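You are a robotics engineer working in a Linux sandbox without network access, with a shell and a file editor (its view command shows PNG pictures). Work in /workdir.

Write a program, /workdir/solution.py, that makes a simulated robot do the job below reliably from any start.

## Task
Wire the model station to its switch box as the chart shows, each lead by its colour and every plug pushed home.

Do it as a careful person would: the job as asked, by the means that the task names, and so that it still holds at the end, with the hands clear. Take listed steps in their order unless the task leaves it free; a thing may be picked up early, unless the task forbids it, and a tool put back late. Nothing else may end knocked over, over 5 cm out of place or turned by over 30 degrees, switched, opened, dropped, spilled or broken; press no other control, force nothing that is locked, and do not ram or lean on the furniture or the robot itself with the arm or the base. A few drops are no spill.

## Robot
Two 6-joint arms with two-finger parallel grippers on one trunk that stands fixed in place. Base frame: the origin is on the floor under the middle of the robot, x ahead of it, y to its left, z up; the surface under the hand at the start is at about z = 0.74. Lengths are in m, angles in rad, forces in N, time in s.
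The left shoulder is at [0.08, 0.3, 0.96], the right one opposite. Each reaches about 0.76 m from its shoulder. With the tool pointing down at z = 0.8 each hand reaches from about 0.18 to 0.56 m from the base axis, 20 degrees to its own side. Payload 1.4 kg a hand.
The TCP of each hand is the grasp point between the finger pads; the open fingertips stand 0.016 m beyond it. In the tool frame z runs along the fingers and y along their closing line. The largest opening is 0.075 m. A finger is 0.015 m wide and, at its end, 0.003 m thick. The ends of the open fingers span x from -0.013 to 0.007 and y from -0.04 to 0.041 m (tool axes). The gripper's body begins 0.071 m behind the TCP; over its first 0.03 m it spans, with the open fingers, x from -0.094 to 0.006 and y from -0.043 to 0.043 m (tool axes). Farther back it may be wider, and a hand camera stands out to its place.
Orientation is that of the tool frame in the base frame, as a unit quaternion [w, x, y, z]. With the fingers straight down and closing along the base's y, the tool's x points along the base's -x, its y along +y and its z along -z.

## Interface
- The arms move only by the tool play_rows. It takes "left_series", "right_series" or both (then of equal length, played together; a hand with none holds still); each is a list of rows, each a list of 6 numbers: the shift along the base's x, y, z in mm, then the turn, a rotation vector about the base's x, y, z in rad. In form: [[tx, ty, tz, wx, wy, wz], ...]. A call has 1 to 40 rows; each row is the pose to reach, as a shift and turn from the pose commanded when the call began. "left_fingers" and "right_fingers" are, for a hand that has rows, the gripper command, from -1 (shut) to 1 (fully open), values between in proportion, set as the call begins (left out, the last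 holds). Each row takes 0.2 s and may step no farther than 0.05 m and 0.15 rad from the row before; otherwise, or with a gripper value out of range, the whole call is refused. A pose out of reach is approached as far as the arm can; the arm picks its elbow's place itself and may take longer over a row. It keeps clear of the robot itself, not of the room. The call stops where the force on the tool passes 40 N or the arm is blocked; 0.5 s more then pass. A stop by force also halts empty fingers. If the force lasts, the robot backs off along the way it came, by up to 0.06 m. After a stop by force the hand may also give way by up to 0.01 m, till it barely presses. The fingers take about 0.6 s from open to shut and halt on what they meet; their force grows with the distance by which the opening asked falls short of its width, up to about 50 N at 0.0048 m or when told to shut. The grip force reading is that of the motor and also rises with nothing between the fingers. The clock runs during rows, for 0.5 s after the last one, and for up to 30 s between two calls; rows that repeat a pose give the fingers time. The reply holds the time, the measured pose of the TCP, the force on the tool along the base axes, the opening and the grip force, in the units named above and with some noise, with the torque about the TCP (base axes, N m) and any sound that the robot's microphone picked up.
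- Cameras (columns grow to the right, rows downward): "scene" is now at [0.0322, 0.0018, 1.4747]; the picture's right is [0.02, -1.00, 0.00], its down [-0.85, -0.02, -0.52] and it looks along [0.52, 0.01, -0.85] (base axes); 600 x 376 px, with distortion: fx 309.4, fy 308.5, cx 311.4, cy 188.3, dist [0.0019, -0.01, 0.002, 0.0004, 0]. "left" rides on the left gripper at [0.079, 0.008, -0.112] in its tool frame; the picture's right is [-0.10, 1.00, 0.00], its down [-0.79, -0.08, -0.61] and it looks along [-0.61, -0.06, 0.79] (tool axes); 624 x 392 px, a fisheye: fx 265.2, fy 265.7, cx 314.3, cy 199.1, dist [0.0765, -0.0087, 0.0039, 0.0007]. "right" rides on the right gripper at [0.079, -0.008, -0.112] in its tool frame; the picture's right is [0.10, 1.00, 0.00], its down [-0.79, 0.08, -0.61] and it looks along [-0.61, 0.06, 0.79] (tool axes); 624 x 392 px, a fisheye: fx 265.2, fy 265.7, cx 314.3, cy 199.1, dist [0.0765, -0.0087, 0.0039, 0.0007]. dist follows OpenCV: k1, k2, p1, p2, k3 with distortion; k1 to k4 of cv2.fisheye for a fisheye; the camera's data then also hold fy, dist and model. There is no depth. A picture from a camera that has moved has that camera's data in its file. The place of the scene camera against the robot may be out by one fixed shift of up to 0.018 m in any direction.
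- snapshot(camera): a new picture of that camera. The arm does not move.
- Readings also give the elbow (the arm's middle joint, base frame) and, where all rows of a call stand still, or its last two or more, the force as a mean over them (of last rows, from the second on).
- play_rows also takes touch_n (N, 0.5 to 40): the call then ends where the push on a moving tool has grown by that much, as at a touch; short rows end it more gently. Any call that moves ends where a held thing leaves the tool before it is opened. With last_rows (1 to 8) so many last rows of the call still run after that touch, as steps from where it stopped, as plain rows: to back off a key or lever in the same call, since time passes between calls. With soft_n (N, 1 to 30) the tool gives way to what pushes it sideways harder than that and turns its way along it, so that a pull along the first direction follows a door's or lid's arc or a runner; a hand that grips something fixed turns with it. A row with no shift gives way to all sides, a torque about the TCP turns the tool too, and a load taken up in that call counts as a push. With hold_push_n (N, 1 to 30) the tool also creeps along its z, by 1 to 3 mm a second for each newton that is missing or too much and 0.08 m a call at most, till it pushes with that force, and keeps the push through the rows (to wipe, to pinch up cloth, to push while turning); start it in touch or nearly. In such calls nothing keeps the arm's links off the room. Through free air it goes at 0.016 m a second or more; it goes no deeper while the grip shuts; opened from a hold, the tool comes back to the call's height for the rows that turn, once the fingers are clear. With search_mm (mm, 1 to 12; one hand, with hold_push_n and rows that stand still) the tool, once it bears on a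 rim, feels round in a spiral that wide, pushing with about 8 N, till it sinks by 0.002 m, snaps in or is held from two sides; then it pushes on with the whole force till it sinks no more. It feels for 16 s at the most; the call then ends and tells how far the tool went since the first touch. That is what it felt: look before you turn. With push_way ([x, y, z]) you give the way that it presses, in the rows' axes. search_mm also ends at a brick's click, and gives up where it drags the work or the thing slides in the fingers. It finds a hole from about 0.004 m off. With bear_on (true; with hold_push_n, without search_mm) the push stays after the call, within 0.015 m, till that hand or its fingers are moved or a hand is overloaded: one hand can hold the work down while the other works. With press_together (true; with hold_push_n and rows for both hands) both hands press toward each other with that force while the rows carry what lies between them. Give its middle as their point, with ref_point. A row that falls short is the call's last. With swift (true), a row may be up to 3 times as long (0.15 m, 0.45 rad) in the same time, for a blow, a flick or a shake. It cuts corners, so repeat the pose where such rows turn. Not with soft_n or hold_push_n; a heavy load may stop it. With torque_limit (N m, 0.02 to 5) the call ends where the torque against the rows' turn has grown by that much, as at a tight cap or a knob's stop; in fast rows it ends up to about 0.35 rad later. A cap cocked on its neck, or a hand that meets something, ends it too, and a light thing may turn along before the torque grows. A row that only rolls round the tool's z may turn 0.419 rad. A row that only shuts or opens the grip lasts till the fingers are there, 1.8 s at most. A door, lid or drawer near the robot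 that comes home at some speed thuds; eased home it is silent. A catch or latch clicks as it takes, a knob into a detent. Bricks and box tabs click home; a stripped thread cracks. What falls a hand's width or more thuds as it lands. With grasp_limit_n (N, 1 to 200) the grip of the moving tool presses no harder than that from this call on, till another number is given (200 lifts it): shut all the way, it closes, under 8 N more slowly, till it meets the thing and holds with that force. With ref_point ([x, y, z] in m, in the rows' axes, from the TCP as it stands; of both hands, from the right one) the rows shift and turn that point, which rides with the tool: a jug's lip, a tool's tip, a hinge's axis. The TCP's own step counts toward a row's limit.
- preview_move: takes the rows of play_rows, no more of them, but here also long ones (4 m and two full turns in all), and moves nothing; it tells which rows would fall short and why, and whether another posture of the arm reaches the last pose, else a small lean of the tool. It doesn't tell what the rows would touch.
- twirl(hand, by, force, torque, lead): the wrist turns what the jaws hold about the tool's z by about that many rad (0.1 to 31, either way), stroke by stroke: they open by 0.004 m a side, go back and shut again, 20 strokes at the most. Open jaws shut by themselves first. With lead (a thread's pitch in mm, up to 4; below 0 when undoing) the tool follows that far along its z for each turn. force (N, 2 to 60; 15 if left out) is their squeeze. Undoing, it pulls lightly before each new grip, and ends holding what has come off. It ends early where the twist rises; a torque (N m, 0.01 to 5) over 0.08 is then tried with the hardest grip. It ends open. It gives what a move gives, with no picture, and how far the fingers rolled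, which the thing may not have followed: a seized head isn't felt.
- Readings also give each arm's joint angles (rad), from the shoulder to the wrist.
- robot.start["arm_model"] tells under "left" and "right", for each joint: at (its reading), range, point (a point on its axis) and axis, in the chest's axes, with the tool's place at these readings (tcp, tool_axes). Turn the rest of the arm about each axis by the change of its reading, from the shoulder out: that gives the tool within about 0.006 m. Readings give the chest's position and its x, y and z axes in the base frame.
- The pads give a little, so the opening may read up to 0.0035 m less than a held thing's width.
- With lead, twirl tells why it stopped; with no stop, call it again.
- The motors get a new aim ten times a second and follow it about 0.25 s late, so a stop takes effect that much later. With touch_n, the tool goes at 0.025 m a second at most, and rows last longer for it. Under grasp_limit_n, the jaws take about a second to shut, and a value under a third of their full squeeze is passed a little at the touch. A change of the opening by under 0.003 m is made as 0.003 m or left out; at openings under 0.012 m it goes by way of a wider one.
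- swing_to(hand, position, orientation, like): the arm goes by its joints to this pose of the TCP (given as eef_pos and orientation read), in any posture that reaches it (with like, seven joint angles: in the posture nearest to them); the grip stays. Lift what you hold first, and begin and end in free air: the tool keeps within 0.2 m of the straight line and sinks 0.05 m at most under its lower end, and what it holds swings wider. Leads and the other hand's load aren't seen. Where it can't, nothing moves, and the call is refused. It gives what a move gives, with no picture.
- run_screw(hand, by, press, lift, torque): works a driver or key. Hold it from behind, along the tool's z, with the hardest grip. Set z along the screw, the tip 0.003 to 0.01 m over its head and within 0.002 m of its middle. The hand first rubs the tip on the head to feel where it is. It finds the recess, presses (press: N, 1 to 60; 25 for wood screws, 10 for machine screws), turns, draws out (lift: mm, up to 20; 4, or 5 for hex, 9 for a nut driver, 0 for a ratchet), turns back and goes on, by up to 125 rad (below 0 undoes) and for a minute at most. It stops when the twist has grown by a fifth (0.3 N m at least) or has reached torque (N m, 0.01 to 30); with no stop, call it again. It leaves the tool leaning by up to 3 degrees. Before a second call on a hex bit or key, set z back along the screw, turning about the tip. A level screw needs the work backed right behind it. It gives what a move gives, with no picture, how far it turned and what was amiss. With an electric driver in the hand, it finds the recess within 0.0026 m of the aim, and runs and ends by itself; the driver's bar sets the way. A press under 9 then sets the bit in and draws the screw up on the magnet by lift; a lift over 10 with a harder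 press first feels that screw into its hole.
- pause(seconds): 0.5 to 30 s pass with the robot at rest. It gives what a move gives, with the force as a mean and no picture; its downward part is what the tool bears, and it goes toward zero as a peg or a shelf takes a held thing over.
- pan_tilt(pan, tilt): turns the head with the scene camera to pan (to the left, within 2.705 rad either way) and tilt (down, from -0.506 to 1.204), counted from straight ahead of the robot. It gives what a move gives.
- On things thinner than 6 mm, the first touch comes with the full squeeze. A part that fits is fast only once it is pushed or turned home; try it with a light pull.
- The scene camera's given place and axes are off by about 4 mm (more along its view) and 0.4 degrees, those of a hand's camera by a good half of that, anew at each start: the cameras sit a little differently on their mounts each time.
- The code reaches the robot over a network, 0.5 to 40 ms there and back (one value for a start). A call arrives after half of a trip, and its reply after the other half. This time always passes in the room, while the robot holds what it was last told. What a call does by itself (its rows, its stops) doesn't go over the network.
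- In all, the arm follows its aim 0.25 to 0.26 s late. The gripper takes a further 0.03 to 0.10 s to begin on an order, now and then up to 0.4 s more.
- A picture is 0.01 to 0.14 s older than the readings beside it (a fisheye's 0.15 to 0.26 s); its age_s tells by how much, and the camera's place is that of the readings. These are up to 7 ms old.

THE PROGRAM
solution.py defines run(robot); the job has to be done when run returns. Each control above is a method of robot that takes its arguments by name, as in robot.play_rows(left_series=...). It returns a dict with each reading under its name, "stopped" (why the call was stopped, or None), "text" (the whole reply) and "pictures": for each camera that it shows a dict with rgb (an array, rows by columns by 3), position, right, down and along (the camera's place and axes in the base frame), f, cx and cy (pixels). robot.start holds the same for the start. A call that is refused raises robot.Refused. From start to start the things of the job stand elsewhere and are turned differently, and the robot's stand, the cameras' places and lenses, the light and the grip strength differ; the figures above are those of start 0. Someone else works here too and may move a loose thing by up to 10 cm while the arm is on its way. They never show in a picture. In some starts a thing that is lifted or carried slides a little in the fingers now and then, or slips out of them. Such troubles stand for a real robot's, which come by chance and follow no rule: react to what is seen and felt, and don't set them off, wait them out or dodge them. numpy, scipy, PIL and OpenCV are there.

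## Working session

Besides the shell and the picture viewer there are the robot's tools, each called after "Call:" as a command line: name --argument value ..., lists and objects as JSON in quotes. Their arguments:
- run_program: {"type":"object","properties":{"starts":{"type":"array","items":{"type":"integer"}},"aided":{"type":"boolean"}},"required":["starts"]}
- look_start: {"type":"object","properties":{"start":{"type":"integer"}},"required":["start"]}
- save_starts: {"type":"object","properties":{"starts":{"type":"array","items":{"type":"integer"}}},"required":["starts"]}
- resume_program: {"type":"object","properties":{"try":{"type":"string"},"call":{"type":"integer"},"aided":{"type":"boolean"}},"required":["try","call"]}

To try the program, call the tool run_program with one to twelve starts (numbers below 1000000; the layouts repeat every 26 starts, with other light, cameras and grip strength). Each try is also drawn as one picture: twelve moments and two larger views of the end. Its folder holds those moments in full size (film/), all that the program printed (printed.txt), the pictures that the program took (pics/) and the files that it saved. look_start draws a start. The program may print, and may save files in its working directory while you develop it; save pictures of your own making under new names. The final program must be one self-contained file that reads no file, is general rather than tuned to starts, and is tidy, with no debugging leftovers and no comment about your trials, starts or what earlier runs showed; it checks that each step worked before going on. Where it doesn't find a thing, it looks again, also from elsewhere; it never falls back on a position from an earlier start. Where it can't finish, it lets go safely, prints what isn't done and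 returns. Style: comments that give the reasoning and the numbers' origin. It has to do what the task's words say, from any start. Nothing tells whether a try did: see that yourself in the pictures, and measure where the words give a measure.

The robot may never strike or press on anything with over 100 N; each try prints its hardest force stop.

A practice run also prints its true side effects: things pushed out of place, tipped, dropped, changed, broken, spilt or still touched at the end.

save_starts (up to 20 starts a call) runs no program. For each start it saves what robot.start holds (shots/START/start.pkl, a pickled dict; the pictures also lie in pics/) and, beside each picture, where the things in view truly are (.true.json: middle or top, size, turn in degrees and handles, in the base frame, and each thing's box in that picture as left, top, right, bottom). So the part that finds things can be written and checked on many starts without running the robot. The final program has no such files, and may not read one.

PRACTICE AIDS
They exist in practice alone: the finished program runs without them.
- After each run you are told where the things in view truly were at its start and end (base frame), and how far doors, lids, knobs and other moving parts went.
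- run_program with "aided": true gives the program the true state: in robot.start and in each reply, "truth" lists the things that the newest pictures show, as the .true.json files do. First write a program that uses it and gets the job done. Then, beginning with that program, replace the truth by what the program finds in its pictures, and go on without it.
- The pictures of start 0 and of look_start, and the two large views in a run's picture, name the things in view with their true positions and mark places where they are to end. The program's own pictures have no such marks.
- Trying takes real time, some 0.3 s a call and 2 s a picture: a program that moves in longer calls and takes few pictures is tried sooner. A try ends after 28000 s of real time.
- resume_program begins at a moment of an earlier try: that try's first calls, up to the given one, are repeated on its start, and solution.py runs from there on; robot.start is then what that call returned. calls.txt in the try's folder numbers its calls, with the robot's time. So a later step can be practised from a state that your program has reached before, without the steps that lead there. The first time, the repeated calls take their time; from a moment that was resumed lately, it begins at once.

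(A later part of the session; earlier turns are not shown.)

Call:
run_program --starts '[131,132,134,137,139,141,142,143,144,145,148,151]'

```text
start 131: the program ran to its end; ended at 1264 s after 929 calls; force stops 1, the hardest at 40 N; side effects: none; picture: runs/023_start131/film.png
truly, at the start (base frame, m): red lead middle [0.259, 0.331, 0.742]; red plug middle [0.289, 0.244, 0.746], turned -149.0 degrees; red plug middle [0.323, 0.265, 0.746], turned -149.0 degrees; yellow lead middle [0.411, 0.31, 0.743]; yellow plug middle [0.411, 0.218, 0.746], turned 17.0 degrees; yellow plug middle [0.45, 0.226, 0.746], turned 174.0 degrees; green lead middle [0.474, 0.424, 0.743]; green plug middle [0.481, 0.333, 0.746], turned -170.0 degrees; green plug middle [0.519, 0.344, 0.746], turned -170.0 degrees; blue lead middle [0.637, 0.368, 0.743]; blue plug middle [0.572, 0.302, 0.746], turned -28.0 degrees; blue plug middle [0.606, 0.281, 0.746], turned -4.0 degrees; orange lead middle [0.329, -0.447, 0.743]; orange plug middle [0.346, -0.357, 0.746], turned -15.0 degrees; orange plug middle [0.383, -0.373, 0.746], turned -14.0 degrees; black lead middle [0.351, -0.337, 0.743]
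truly, at the end (base frame, m): red lead middle [0.404, 0.162, 0.765]; red plug middle [0.409, 0.126, 0.758], turned -92.0 degrees; red plug middle [0.514, 0.124, 0.798], turned 93.0 degrees; yellow lead middle [0.393, 0.162, 0.762]; yellow plug middle [0.409, 0.084, 0.758], turned 93.0 degrees; yellow plug middle [0.514, 0.186, 0.798], turned -95.0 degrees; green lead middle [0.425, 0.022, 0.777]; green plug middle [0.409, 0.042, 0.758], turned -94.0 degrees; green plug middle [0.514, -0.062, 0.798], turned 94.0 degrees; blue lead middle [0.39, 0.059, 0.765]; blue plug middle [0.409, 0.0, 0.758], turned -97.0 degrees; blue plug middle [0.514, 0.062, 0.798], turned -91.0 degrees; orange lead middle [0.395, -0.133, 0.779]; orange plug middle [0.409, -0.042, 0.758], turned 92.0 degrees; orange plug middle [0.514, -0.186, 0.798], turned -90.0 degrees; black lead middle [0.412, -0.074, 0.77]
!seated 14 unsure set() missing set() 16 929

start 132: the program ran to its end; ended at 1317 s after 998 calls; force stops 1, the hardest at 40 N; side effects: none; picture: runs/023_start132/film.png
truly, at the start (base frame, m): red lead middle [0.337, 0.412, 0.743]; red plug middle [0.302, 0.327, 0.746], turned 164.0 degrees; red plug middle [0.342, 0.32, 0.746], turned -4.0 degrees; yellow lead middle [0.438, 0.495, 0.743]; yellow plug middle [0.39, 0.417, 0.746], turned -14.0 degrees; yellow plug middle [0.427, 0.404, 0.746], turned 149.0 degrees; green lead middle [0.458, 0.414, 0.743]; green plug middle [0.421, 0.328, 0.746], turned 171.0 degrees; green plug middle [0.46, 0.325, 0.746], turned 171.0 degrees; blue lead middle [0.615, 0.492, 0.743]; orange lead middle [0.408, -0.193, 0.743]; orange plug middle [0.366, -0.111, 0.746], turned 22.0 degrees; orange plug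 middle [0.405, -0.101, 0.746], turned 24.0 degrees; black lead middle [0.473, -0.207, 0.743]; black plug middle [0.478, -0.115, 0.746], turned 160.0 degrees; black plug middle [0.516, -0.126, 0.746], turned -11.0 degrees
truly, at the end (base frame, m): red lead middle [0.404, 0.261, 0.764]; red plug middle [0.409, 0.226, 0.758], turned 93.0 degrees; red plug middle [0.514, 0.224, 0.798], turned 93.0 degrees; yellow lead middle [0.391, 0.262, 0.767]; yellow plug middle [0.409, 0.184, 0.758], turned -97.0 degrees; yellow plug middle [0.514, 0.286, 0.798], turned 154.0 degrees; green lead middle [0.393, 0.065, 0.767]; green plug middle [0.514, 0.038, 0.798], turned 90.0 degrees; green plug middle [0.409, 0.142, 0.758], turned 93.0 degrees; blue lead middle [0.39, 0.158, 0.765]; blue plug middle [0.409, 0.1, 0.758], turned 89.0 degrees; blue plug middle [0.514, 0.162, 0.798], turned -90.0 degrees; orange lead middle [0.395, -0.035, 0.765]; orange plug middle [0.409, 0.058, 0.758], turned 90.0 degrees; orange plug middle [0.514, -0.086, 0.798], turned 91.0 degrees; black lead middle [0.42, 0.033, 0.775]
!seated 14 unsure set() missing set() 19 998

start 134: the program ran to its end; ended at 1103 s after 831 calls; force stops 1, the hardest at 40 N; side effects: none; picture: runs/023_start134/film.png
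truly, at the start (base frame, m): red lead middle [0.398, 0.241, 0.743]; red plug middle [0.345, 0.166, 0.746], turned 150.0 degrees; red plug middle [0.381, 0.15, 0.746], turned -15.0 degrees; yellow lead middle [0.319, 0.346, 0.743]; yellow plug middle [0.339, 0.255, 0.746], turned 29.0 degrees; yellow plug middle [0.373, 0.272, 0.746], turned -162.0 degrees; green lead middle [0.48, 0.35, 0.743]; green plug middle [0.476, 0.258, 0.746], turned -177.0 degrees; green plug middle [0.515, 0.265, 0.746], turned -176.0 degrees; blue lead middle [0.578, 0.38, 0.743]; blue plug middle [0.589, 0.289, 0.746], turned 23.0 degrees; blue plug middle [0.626, 0.302, 0.746], turned 47.0 degrees; orange lead middle [0.328, -0.325, 0.743]; orange plug middle [0.309, -0.235, 0.746], turned 7.0 degrees; orange plug middle [0.349, -0.235, 0.746], turned 7.0 degrees; black lead middle [0.435, -0.339, 0.743]
truly, at the end (base frame, m): red lead middle [0.396, 0.157, 0.773]; red plug middle [0.409, 0.126, 0.758], turned 93.0 degrees; red plug middle [0.514, 0.124, 0.798], turned 93.0 degrees; yellow lead middle [0.387, 0.154, 0.774]; yellow plug middle [0.409, 0.084, 0.758], turned 93.0 degrees; yellow plug middle [0.514, 0.186, 0.798], turned 177.0 degrees; green lead middle [0.427, 0.024, 0.778]; green plug middle [0.409, 0.042, 0.758], turned 96.0 degrees; green plug middle [0.514, -0.062, 0.798], turned 105.0 degrees; blue lead middle [0.392, 0.061, 0.765]; blue plug middle [0.409, 0.0, 0.758], turned 90.0 degrees; blue plug middle [0.514, 0.062, 0.798], turned 82.0 degrees; orange lead middle [0.395, -0.135, 0.766]; orange plug middle [0.409, -0.042, 0.758], turned -88.0 degrees; orange plug middle [0.514, -0.186, 0.798], turned 98.0 degrees; black lead middle [0.413, -0.074,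 0.77]
!seated 14 unsure set() missing set() 14 831

start 137: the program ran to its end; ended at 1228 s after 906 calls; force stops 2, the hardest at 40 N; side effects: none; picture: runs/023_start137/film.png
truly, at the start (base frame, m): red lead middle [0.366, 0.429, 0.743]; red plug middle [0.313, 0.353, 0.746], turned 151.0 degrees; red plug middle [0.351, 0.338, 0.746], turned -16.0 degrees; yellow lead middle [0.299, 0.31, 0.745]; yellow plug middle [0.335, 0.228, 0.746], turned 31.0 degrees; yellow plug middle [0.369, 0.248, 0.746], turned -158.0 degrees; green lead middle [0.443, 0.41, 0.743]; green plug middle [0.478, 0.325, 0.746], turned -152.0 degrees; green plug middle [0.511, 0.348, 0.746], turned -151.0 degrees; blue lead middle [0.644, 0.388, 0.743]; orange lead middle [0.282, -0.281, 0.743]; orange plug middle [0.275, -0.189, 0.746], turned 0.0 degrees; orange plug middle [0.314, -0.195, 0.746], turned 0.0 degrees; black lead middle [0.435, -0.34, 0.743]; black plug middle [0.414, -0.25, 0.746], turned 176.0 degrees; black plug middle [0.454, -0.249, 0.746], turned 170.0 degrees
truly, at the end (base frame, m): red lead middle [0.406, 0.162, 0.763]; red plug middle [0.409, 0.126, 0.758], turned 92.0 degrees; red plug middle [0.514, 0.124, 0.798], turned 92.0 degrees; yellow lead middle [0.399, 0.145, 0.766]; yellow plug middle [0.514, 0.186, 0.798], turned -89.0 degrees; yellow plug middle [0.409, 0.084, 0.758], turned 90.0 degrees; green lead middle [0.425, 0.022, 0.776]; green plug middle [0.409, 0.042, 0.758], turned 91.0 degrees; green plug middle [0.514, -0.062, 0.798], turned 94.0 degrees; blue lead middle [0.391, 0.057, 0.779]; blue plug middle [0.514, 0.062, 0.798], turned 90.0 degrees; blue plug middle [0.409, 0.0, 0.758], turned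 90.0 degrees; orange lead middle [0.395, -0.135, 0.767]; orange plug middle [0.409, -0.042, 0.758], turned 61.0 degrees; orange plug middle [0.514, -0.186, 0.798], turned 17.0 degrees; black lead middle [0.411, -0.073, 0.77]
ngers do not hold the plug by its tail (0.0007 m)
!783 blue0: out of reach
!seated 14 unsure set() missing set() 17 906

start 139: the program ran to its end; ended at 1360 s after 962 calls; force stops 1, the hardest at 40 N; side effects: none; picture: runs/023_start139/film.png
truly, at the start (base frame, m): red lead middle [0.341, 0.455, 0.743]; red plug middle [0.286, 0.381, 0.746], turned 150.0 degrees; red plug middle [0.322, 0.364, 0.746], turned -18.0 degrees; yellow lead middle [0.278, 0.347, 0.743]; yellow plug middle [0.23, 0.268, 0.746], turned -15.0 degrees; yellow plug middle [0.268, 0.255, 0.746], turned 143.0 degrees; green lead middle [0.447, 0.328, 0.743]; green plug middle [0.408, 0.245, 0.746], turned 161.0 degrees; green plug middle [0.447, 0.236, 0.746], turned 161.0 degrees; blue lead middle [0.644, 0.406, 0.743]; blue plug middle [0.588, 0.332, 0.746], turned -20.0 degrees; blue plug middle [0.625, 0.315, 0.746], turned 4.0 degrees; orange lead middle [0.273, -0.296, 0.743]; orange plug middle [0.265, -0.205, 0.746], turned 0.0 degrees; orange plug middle [0.305, -0.21, 0.746], turned 0.0 degrees; black lead middle [0.363, -0.423, 0.743]
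truly, at the end (base frame, m): red lead middle [0.37, 0.138, 0.775]; red plug middle [0.359, 0.126, 0.758], turned 90.0 degrees; red plug middle [0.464, 0.124, 0.798], turned -90.0 degrees; yellow lead middle [0.342, 0.156, 0.778]; yellow plug middle [0.464, 0.186, 0.798], turned 88.0 degrees; yellow plug middle [0.359, 0.084, 0.758], turned 91.0 degrees; green lead middle [0.374, 0.021, 0.777]; green plug middle [0.359, 0.042, 0.758], turned 91.0 degrees; green plug middle [0.464, -0.062, 0.798], turned -64.0 degrees; blue lead middle [0.341, 0.058, 0.763]; blue plug middle [0.359, 0.0, 0.758], turned 90.0 degrees; blue plug middle [0.464, 0.062, 0.798], turned -89.0 degrees; orange lead middle [0.344, -0.132, 0.779]; orange plug middle [0.464, -0.186, 0.798], turned 91.0 degrees; orange plug middle [0.359, -0.042, 0.758], turned -78.0 degrees; black lead middle [0.362, -0.074, 0.77]
!seated 14 unsure set() missing set() 17 962

start 141: the program ran to its end; ended at 1208 s after 890 calls; force stops 1, the hardest at 40 N; side effects: none; picture: runs/023_start141/film.png
truly, at the start (base frame, m): red lead middle [0.382, 0.308, 0.743]; red plug middle [0.386, 0.216, 0.746], turned -171.0 degrees; red plug middle [0.424, 0.226, 0.746], turned 21.0 degrees; yellow lead middle [0.416, 0.441, 0.743]; yellow plug middle [0.405, 0.349, 0.746], turned 10.0 degrees; yellow plug middle [0.444, 0.353, 0.746], turned 167.0 degrees; green lead middle [0.504, 0.35, 0.743]; green plug middle [0.477, 0.262, 0.746], turned 169.0 degrees; green plug middle [0.517, 0.259, 0.746], turned 169.0 degrees; blue lead middle [0.626, 0.408, 0.743]; blue plug middle [0.563, 0.341, 0.746], turned -27.0 degrees; blue plug middle [0.597, 0.32, 0.746], turned -3.0 degrees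; orange lead middle [0.291, -0.408, 0.743]; orange plug middle [0.315, -0.32, 0.746], turned -19.0 degrees; orange plug middle [0.351, -0.339, 0.746], turned -18.0 degrees; black lead middle [0.358, -0.316, 0.743]
truly, at the end (base frame, m): red lead middle [0.401, 0.158, 0.777]; red plug middle [0.409, 0.126, 0.758], turned 94.0 degrees; red plug middle [0.514, 0.124, 0.798], turned 92.0 degrees; yellow lead middle [0.389, 0.157, 0.772]; yellow plug middle [0.409, 0.084, 0.758], turned -122.0 degrees; yellow plug middle [0.514, 0.186, 0.798], turned 99.0 degrees; green lead middle [0.426, 0.023, 0.777]; green plug middle [0.409, 0.042, 0.758], turned -99.0 degrees; green plug middle [0.514, -0.062, 0.798], turned 95.0 degrees; blue lead middle [0.393, 0.062, 0.764]; blue plug middle [0.409, 0.0, 0.758], turned 95.0 degrees; blue plug middle [0.514, 0.062, 0.798], turned 95.0 degrees; orange lead middle [0.394, -0.135, 0.767]; orange plug middle [0.409, -0.042, 0.758], turned 90.0 degrees; orange plug middle [0.514, -0.186, 0.798], turned 79.0 degrees; black lead middle [0.414, -0.075, 0.77]
!seated 14 unsure set() missing set() 15 890

start 142: the program ran to its end; ended at 1231 s after 912 calls; force stops 0; side effects: none; picture: runs/023_start142/film.png
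truly, at the start (base frame, m): red lead middle [0.267, 0.261, 0.744]; red plug middle [0.225, 0.177, 0.746], turned 171.0 degrees; red plug middle [0.265, 0.171, 0.746], turned 0.0 degrees; yellow lead middle [0.29, 0.359, 0.743]; yellow plug middle [0.244, 0.279, 0.746], turned -11.0 degrees; yellow plug middle [0.282, 0.267, 0.746], turned 142.0 degrees; green lead middle [0.412, 0.338, 0.743]; green plug middle [0.354, 0.266, 0.746], turned 147.0 degrees; green plug middle [0.39, 0.249, 0.746], turned 148.0 degrees; blue lead middle [0.513, 0.394, 0.743]; blue plug middle [0.538, 0.305, 0.746], turned 32.0 degrees; blue plug middle [0.574, 0.324, 0.746], turned 57.0 degrees; orange lead middle [0.402, -0.313, 0.743]; orange plug middle [0.382, -0.223, 0.746], turned 9.0 degrees; orange plug middle [0.422, -0.223, 0.746], turned 10.0 degrees; black lead middle [0.333, -0.292, 0.743]
truly, at the end (base frame, m): red lead middle [0.353, 0.161, 0.763]; red plug middle [0.359, 0.126, 0.758], turned -91.0 degrees; red plug middle [0.464, 0.124, 0.798], turned 89.0 degrees; yellow lead middle [0.342, 0.161, 0.773]; yellow plug middle [0.464, 0.186, 0.798], turned 89.0 degrees; yellow plug middle [0.359, 0.084, 0.758], turned 92.0 degrees; green lead middle [0.347, -0.029, 0.776]; green plug middle [0.359, 0.042, 0.758], turned 112.0 degrees; green plug middle [0.464, -0.062, 0.798], turned 93.0 degrees; blue lead middle [0.341, 0.058, 0.764]; blue plug middle [0.359, 0.0, 0.758], turned 89.0 degrees; blue plug middle [0.464, 0.062, 0.798], turned -88.0 degrees; orange lead middle [0.346, -0.138, 0.766]; orange plug middle [0.359, -0.042, 0.758], turned -87.0 degrees; orange plug middle [0.464, -0.186, 0.798], turned -89.0 degrees; black lead middle [0.356, -0.07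, 0.774]
!seated 14 unsure set() missing set() 17 912

start 143: the program ran to its end; ended at 1150 s after 859 calls; force stops 2, the hardest at 40 N; side effects: none; picture: runs/023_start143/film.png
truly, at the start (base frame, m): red lead middle [0.356, 0.362, 0.749]; red plug middle [0.299, 0.292, 0.746], turned 146.0 degrees; red plug middle [0.333, 0.272, 0.746], turned 147.0 degrees; yellow lead middle [0.317, 0.452, 0.743]; yellow plug middle [0.354, 0.367, 0.746], turned 39.0 degrees; yellow plug middle [0.386, 0.391, 0.746], turned 137.0 degrees; green lead middle [0.439, 0.461, 0.743]; green plug middle [0.463, 0.372, 0.746], turned -159.0 degrees; green plug middle [0.498, 0.391, 0.746], turned -159.0 degrees; orange lead middle [0.27, -0.224, 0.743]; orange plug middle [0.292, -0.135, 0.746], turned -25.0 degrees; orange plug middle [0.328, -0.153, 0.746], turned -22.0 degrees; black lead middle [0.414, -0.303, 0.743]; black plug middle [0.403, -0.211, 0.746], turned 169.0 degrees; black plug middle [0.443, -0.215, 0.746], turned 163.0 degrees; purple lead middle [0.511, -0.248, 0.743]
truly, at the end (base frame, m): red lead middle [0.397, 0.195, 0.773]; red plug middle [0.409, 0.226, 0.758], turned 92.0 degrees; red plug middle [0.514, 0.224, 0.798], turned 149.0 degrees; yellow lead middle [0.41, 0.211, 0.781]; yellow plug middle [0.409, 0.184, 0.758], turned 91.0 degrees; yellow plug middle [0.514, 0.286, 0.798], turned -110.0 degrees; green lead middle [0.418, 0.128, 0.778]; green plug middle [0.409, 0.142, 0.758], turned 92.0 degrees; green plug middle [0.514, 0.038, 0.798], turned 96.0 degrees; blue lead middle [0.391, 0.159, 0.767]; blue plug middle [0.409, 0.1, 0.758], turned 90.0 degrees; blue plug middle [0.514, 0.162, 0.798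], turned -89.0 degrees; orange lead middle [0.394, -0.03, 0.774]; orange plug middle [0.514, -0.086, 0.798], turned 89.0 degrees; orange plug middle [0.409, 0.058, 0.758], turned -84.0 degrees; black lead middle [0.412, 0.027, 0.77]
!295 orange0: the arm was stopped
!seated 14 unsure set() missing set() 15 859

start 144: the program ran to its end; ended at 1187 s after 867 calls; force stops 0; side effects: none; picture: runs/023_start144/film.png
truly, at the start (base frame, m): red lead middle [0.227, 0.232, 0.743]; red plug middle [0.229, 0.14, 0.746], turned -173.0 degrees; red plug middle [0.268, 0.149, 0.746], turned 19.0 degrees; yellow lead middle [0.318, 0.203, 0.743]; yellow plug middle [0.354, 0.118, 0.746], turned 40.0 degrees; yellow plug middle [0.387, 0.141, 0.746], turned -164.0 degrees; green lead middle [0.481, 0.307, 0.743]; green plug middle [0.443, 0.223, 0.746], turned 161.0 degrees; green plug middle [0.482, 0.215, 0.746], turned 162.0 degrees; blue lead middle [0.606, 0.318, 0.743]; blue plug middle [0.557, 0.24, 0.746], turned -16.0 degrees; blue plug middle [0.594, 0.226, 0.746], turned 8.0 degrees; orange lead middle [0.223, -0.37, 0.743]; orange plug middle [0.228, -0.279, 0.746], turned -11.0 degrees; orange plug middle [0.266, -0.289, 0.746], turned -5.0 degrees; black lead middle [0.473, -0.413, 0.743]
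truly, at the end (base frame, m): red lead middle [0.343, 0.053, 0.771]; red plug middle [0.359, 0.026, 0.758], turned 91.0 degrees; red plug middle [0.464, 0.024, 0.798], turned 92.0 degrees; yellow lead middle [0.337, 0.055, 0.772]; yellow plug middle [0.359, -0.016, 0.758], turned 94.0 degrees; yellow plug middle [0.464, 0.086, 0.798], turned -109.0 degrees; green lead middle [0.376, -0.078, 0.777]; green plug middle [0.359, -0.058, 0.758], turned 124.0 degrees; green plug middle [0.464, -0.162, 0.798], turned 91.0 degrees; blue lead middle [0.34, -0.042, 0.765]; blue plug middle [0.359, -0.1, 0.758], turned -90.0 degrees; blue plug middle [0.464, -0.038, 0.798], turned -90.0 degrees; orange lead middle [0.345, -0.235, 0.778]; orange plug middle [0.464, -0.286, 0.798], turned -89.0 degrees; orange plug middle [0.359, -0.142, 0.758], turned -88.0 degrees; black lead middle [0.365, -0.175, 0.77]
!seated 14 unsure set() missing set() 15 867

start 145: the program ran to its end; ended at 1283 s after 966 calls; force stops 4, the hardest at 46 N; side effects: none; picture: runs/023_start145/film.png
truly, at the start (base frame, m): red lead middle [0.265, 0.202, 0.743]; red plug middle [0.239, 0.114, 0.746], turned 170.0 degrees; red plug middle [0.279, 0.111, 0.746], turned 2.0 degrees; yellow lead middle [0.276, 0.267, 0.744]; yellow plug middle [0.314, 0.183, 0.746], turned 37.0 degrees; yellow plug middle [0.347, 0.207, 0.746], turned 37.0 degrees; green lead middle [0.393, 0.276, 0.743]; green plug middle [0.404, 0.184, 0.746], turned -168.0 degrees; green plug middle [0.442, 0.197, 0.746], turned -167.0 degrees; blue lead middle [0.466, 0.356, 0.743]; blue plug middle [0.503, 0.272, 0.746], turned 40.0 degrees; blue plug middle [0.535, 0.295, 0.746], turned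 65.0 degrees; orange lead middle [0.229, -0.328, 0.743]; orange plug middle [0.251, -0.239, 0.746], turned -21.0 degrees; orange plug middle [0.287, -0.257, 0.746], turned -17.0 degrees; black lead middle [0.348, -0.454, 0.743]
truly, at the end (base frame, m): red lead middle [0.346, 0.106, 0.767]; red plug middle [0.359, 0.076, 0.758], turned -98.0 degrees; red plug middle [0.464, 0.074, 0.798], turned -153.0 degrees; yellow lead middle [0.351, 0.106, 0.775]; yellow plug middle [0.464, 0.136, 0.798], turned 89.0 degrees; yellow plug middle [0.359, 0.034, 0.758], turned 90.0 degrees; green lead middle [0.375, -0.028, 0.777]; green plug middle [0.359, -0.008, 0.758], turned -92.0 degrees; green plug middle [0.464, -0.112, 0.798], turned 86.0 degrees; blue lead middle [0.344, 0.013, 0.769]; blue plug middle [0.464, 0.012, 0.798], turned 90.0 degrees; blue plug middle [0.359, -0.05, 0.758], turned 97.0 degrees; orange lead middle [0.345, -0.184, 0.775]; orange plug middle [0.464, -0.236, 0.798], turned -92.0 degrees; orange plug middle [0.359, -0.092, 0.758], turned -63.0 degrees; black lead middle [0.361, -0.123, 0.77]
!seated 14 unsure set() missing set() 18 966

start 148: the program ran to its end; ended at 1186 s after 889 calls; force stops 2, the hardest at 40 N; side effects: none; picture: runs/023_start148/film.png
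truly, at the start (base frame, m): red lead middle [0.296, 0.158, 0.743]; red plug middle [0.269, 0.069, 0.746], turned 169.0 degrees; red plug middle [0.309, 0.066, 0.746], turned 1.0 degrees; yellow lead middle [0.374, 0.224, 0.743]; yellow plug middle [0.348, 0.135, 0.746], turned 0.0 degrees; yellow plug middle [0.387, 0.132, 0.746], turned 157.0 degrees; green lead middle [0.496, 0.159, 0.743]; green plug middle [0.43, 0.096, 0.746], turned 139.0 degrees; green plug middle [0.463, 0.073, 0.746], turned 140.0 degrees; blue lead middle [0.643, 0.215, 0.743]; blue plug middle [0.629, 0.124, 0.746], turned 7.0 degrees; blue plug middle [0.669, 0.127, 0.746], turned 32.0 degrees; orange lead middle [0.317, -0.465, 0.743]; orange plug middle [0.294, -0.376, 0.746], turned 10.0 degrees; orange plug middle [0.334, -0.374, 0.746], turned 12.0 degrees; black lead middle [0.332, -0.53, 0.744]
truly, at the end (base frame, m): red lead middle [0.353, 0.006, 0.788]; red plug middle [0.359, -0.024, 0.758], turned 107.0 degrees; red plug middle [0.464, -0.026, 0.798], turned 93.0 degrees; yellow lead middle [0.338, 0.002, 0.784]; yellow plug middle [0.359, -0.066, 0.758], turned 96.0 degrees; yellow plug middle [0.464, 0.036, 0.798], turned 110.0 degrees; green lead middle [0.372, -0.129, 0.784]; green plug middle [0.359, -0.108, 0.758], turned 91.0 degrees; green plug middle [0.464, -0.212, 0.798], turned -90.0 degrees; blue lead middle [0.341, -0.093, 0.764]; blue plug middle [0.359, -0.15, 0.758], turned 90.0 degrees; blue plug middle [0.464, -0.088, 0.798], turned 90.0 degrees; orange lead middle [0.344, -0.283, 0.774]; orange plug middle [0.464, -0.336, 0.798], turned -86.0 degrees; orange plug middle [0.359, -0.192, 0.758], turned -89.0 degrees; black lead middle [0.36, -0.223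, 0.77]
!seated 14 unsure set() missing set() 16 889

start 151: the program ran to its end; ended at 2401 s after 1521 calls; force stops 0; side effects: none; picture: runs/023_start151/film.png
truly, at the start (base frame, m): red lead middle [0.43, 0.482, 0.743]; red plug middle [0.369, 0.412, 0.746], turned 148.0 degrees; red plug middle [0.404, 0.393, 0.746], turned 152.0 degrees; yellow lead middle [0.489, 0.489, 0.743]; yellow plug middle [0.461, 0.402, 0.746], turned -15.0 degrees; yellow plug middle [0.5, 0.396, 0.746], turned 17.0 degrees; green lead middle [0.456, 0.396, 0.743]; green plug middle [0.42, 0.311, 0.746], turned 11.0 degrees; green plug middle [0.459, 0.304, 0.746], turned 158.0 degrees; blue lead middle [0.624, 0.515, 0.743]; blue plug middle [0.65, 0.426, 0.746], turned 33.0 degrees; blue plug middle [0.685, 0.446, 0.746], turned 57.0 degrees; orange lead middle [0.419, -0.193, 0.743]; orange plug middle [0.399, -0.104, 0.746], turned 10.0 degrees; orange plug middle [0.439, -0.103, 0.746], turned 5.0 degrees; black lead middle [0.49, -0.259, 0.743]
truly, at the end (base frame, m): red lead middle [0.446, 0.255, 0.764]; red plug middle [0.428, 0.181, 0.746], turned -140.0 degrees; red plug middle [0.564, 0.224, 0.798], turned -91.0 degrees; yellow lead middle [0.439, 0.255, 0.77]; yellow plug middle [0.564, 0.286, 0.798], turned 89.0 degrees; yellow plug middle [0.459, 0.184, 0.758], turned -108.0 degrees; green lead middle [0.443, 0.07, 0.766]; green plug middle [0.459, 0.142, 0.758], turned -91.0 degrees; green plug middle [0.564, 0.038, 0.798], turned -90.0 degrees; blue lead middle [0.441, 0.159, 0.763]; blue plug middle [0.459, 0.1, 0.758], turned 91.0 degrees; blue plug middle [0.564, 0.162, 0.798], turned 92.0 degrees; orange lead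 middle [0.445, -0.035, 0.766]; orange plug middle [0.459, 0.058, 0.758], turned -87.0 degrees; orange plug middle [0.564, -0.086, 0.798], turned 74.0 degrees; black lead middle [0.462, 0.027, 0.77]
red0: the plug cannot be reached
!1493 red0: the plug is not where it was
!1520 red0: the plug is not where it was
!CAP
```

```bash
cd /workdir; wc -l src/*.py; grep -E "^[0-9]+ (grip|bed)|^!" runs/023_start151/dev.txt | cut -c1-220 | head -120
```

```text
   112 src/a_geom.py
   322 src/b_arm.py
   279 src/c_rig.py
    51 src/cam.py
   247 src/d_plug.py
  1013 src/e_job.py
    40 src/exp1.py
    34 src/exp2.py
    14 src/exp3.py
    23 src/exp4.py
    20 src/exp5.py
    25 src/exp6.py
    17 src/exp7.py
    54 src/kin.py
   105 src/units.py
   111 src/x1.py
    59 src/x2.py
    23 src/x3.py
    24 src/y_dev.py
     5 src/y_dev0.py
    37 src/z_rec.py
  2615 total
54 grip (purple 0) orange right body 0.008 [35.0 0.0 0.0] False [0.4460 -0.0935 0.7461] 96 (0 0 2 3 0 0) 
68 bed (orange 0) ([0.4160 -0.1612 0.7460] 90) 0.2255
82 grip (purple 0) orange right body 0.008 [35.0 0.0 0.0] False [0.4003 -0.1121 0.7460] 70 (0 0 0 1 0 0) 
95 bed (orange 0) ([0.3853 -0.1524 0.7460] 69.59) 0.09899
110 grip (purple 0) purple right body 0.008 [35.0 0.0 0.0] True [0.5625 -0.1579 0.7460] 75 (0 0 0 1 0 0) 
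166 grip (purple 1) purple right body 0.0045 [35.0 0.0 0.0] True [0.5263 -0.1880 0.7460] -36 (2 0 0 0 6 11) 
216 grip (black 0) black right body 0.008 [35.0 0.0 0.0] True [0.4587 -0.1599 0.7460] 106 (0 0 0 0 0 0) hoist
229 bed (black 1) ([0.4975 -0.1456 0.7460] -41.18) 0.3157
273 grip (black 1) black right body 0.008 [40.0 0.0 0.0] True [0.5200 -0.1484 0.7460] -29 (0 0 0 0 0 0) 
326 grip (orange 0) orange right body 0.008 [35.0 0.0 0.0] True [0.3908 -0.1462 0.7460] 70 (0 0 1 2 0 0) 
379 grip (orange 1) orange right body 0.008 [35.0 0.0 0.0] True [0.4292 -0.1290 0.7460] -56 (0 0 1 1 0 0) 
431 grip (red 0) green left body 0.008 [35.0 0.0 -180.0] False [0.4548 0.3189 0.7460] -98 (0 0 0 1 0 0) 
444 bed (green 0) ([0.3640 0.2921 0.7460] -90) 0.4742
459 grip (red 0) green left body 0.008 [35.0 0.0 0.0] False [0.4079 0.3248 0.7460] -79 (0 0 0 0 8 8) 
472 bed (green 0) ([0.3619 0.3518 0.7460] -60) 0.4783
488 grip (red 0) red left body 0.008 [-7.0 0.0 20.0] True [0.3605 0.4249 0.7460] -116 (5 7 1 1 0 0) hoist
506 bed (red 1) ([0.5593 0.4380 0.7460] 34.3) 0.3511
624 grip (red 1) red left body 0.008 [35.0 0.0 0.0] True [0.5332 0.3863 0.7460] 19 (0 0 0 2 0 0) 
674 grip (yellow 0) yellow left body 0.008 [35.0 0.0 0.0] True [0.4917 0.4094 0.7460] -80 (0 0 1 1 0 0) hoist
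687 bed (yellow 1) ([0.4624 0.3734 0.7460] 47.11) 0.1258
731 grip (yellow 1) yellow left body 0.008 [35.0 0.0 0.0] True [0.4616 0.3894 0.7460] 45 (0 0 1 1 0 0) 
779 grip (green 0) green left body 0.008 [7.0 0.0 10.0] True [0.3412 0.3090 0.7460] -119 (4 5 0 0 12 12) 
!791 green0: the fingers do not hold the plug by its body (0.0232 m)
795 grip (green 0) green left pin 0.008 [0.0 0.0 -180.0] False [0.3376 0.3166 0.7460] -119 (10 10 0 0 12 12) 
808 bed (green 0) ([0.3711 0.0804 0.7460] 30) 1.211
828 grip (green 0) green right body 0.008 [35.0 -10.0 -10.0] True [0.3605 0.2536 0.7460] 117 (0 0 2 3 3 0) hoist
842 bed (green 1) ([0.3757 -0.0696 0.7460] -65.35) 2.533
885 grip (green 1) green right body 0.008 [35.0 0.0 0.0] True [0.3657 -0.0561 0.7460] -21 (0 0 0 1 0 0) 
936 grip (blue 0) blue left body 0.008 [35.0 10.0 10.0] True [0.6404 0.4471 0.7460] -60 (0 0 1 2 0 0) hoist
949 bed (blue 1) ([0.4425 0.3530 0.7460] 54.45) 3.143
994 grip (blue 1) blue left body 0.008 [35.0 0.0 0.0] True [0.4256 0.3358 0.7460] 56 (0 0 0 1 10 12) 
!1060 red0: the plug has come out
1084 grip (red 0) red left pin 0.008 [15.0 10.0 -10.0] False [0.4253 0.1936 0.7461] -47 (11 12 0 1 12 12) 
!1088 red0: the plug is not where it was
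!1161 red0: the plug cannot be reached
!1183 red0: the plug cannot be reached
1205 grip (red 0) red left body 0.008 [35.0 0.0 0.0] True [0.4144 0.2084 0.7459] -38 (0 1 12 12 8 12) 
!1209 red0: the plug is not where it was
1232 grip (red 0) red left body 0.008 [35.0 0.0 10.0] True [0.4249 0.1938 0.7460] -46 (10 11 0 1 12 12) 
!1234 red0: the plug is not where it was
!1280 red0: the plug cannot be reached
1302 grip (red 0) red left pin 0.008 [15.0 10.0 -10.0] False [0.4251 0.1936 0.7460] -48 (11 11 0 1 12 12) 
!1306 red0: the plug is not where it was
1307 grip (red 0) red left body 0.008 [31.0 0.0 10.0] True [0.4261 0.1929 0.7460] -50 (12 12 10 6 12 12) 
!1311 red0: the plug is not where it was
!1334 red0: no free plug in sight
!1356 red0: no free plug in sight
1380 grip (red 0) red left pin 0.008 [15.0 10.0 -10.0] False [0.4251 0.1935 0.7460] -47 (11 11 0 0 12 12) 
!1384 red0: the plug is not where it was
!1421 red0: the plug cannot be reached
!1443 red0: the plug cannot be reached
!1465 red0: the plug cannot be reached
1489 grip (red 0) red left body 0.008 [25.0 0.0 0.0] True [0.4253 0.1934 0.7461] -49 (11 12 7 3 11 12) 
!1493 red0: the plug is not where it was
1516 grip (red 0) red left pin 0.008 [15.0 10.0 -10.0] False [0.4252 0.1934 0.7460] -46 (10 11 0 0 12 12) 
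!1520 red0: the plug is not where it was
!CAP
```

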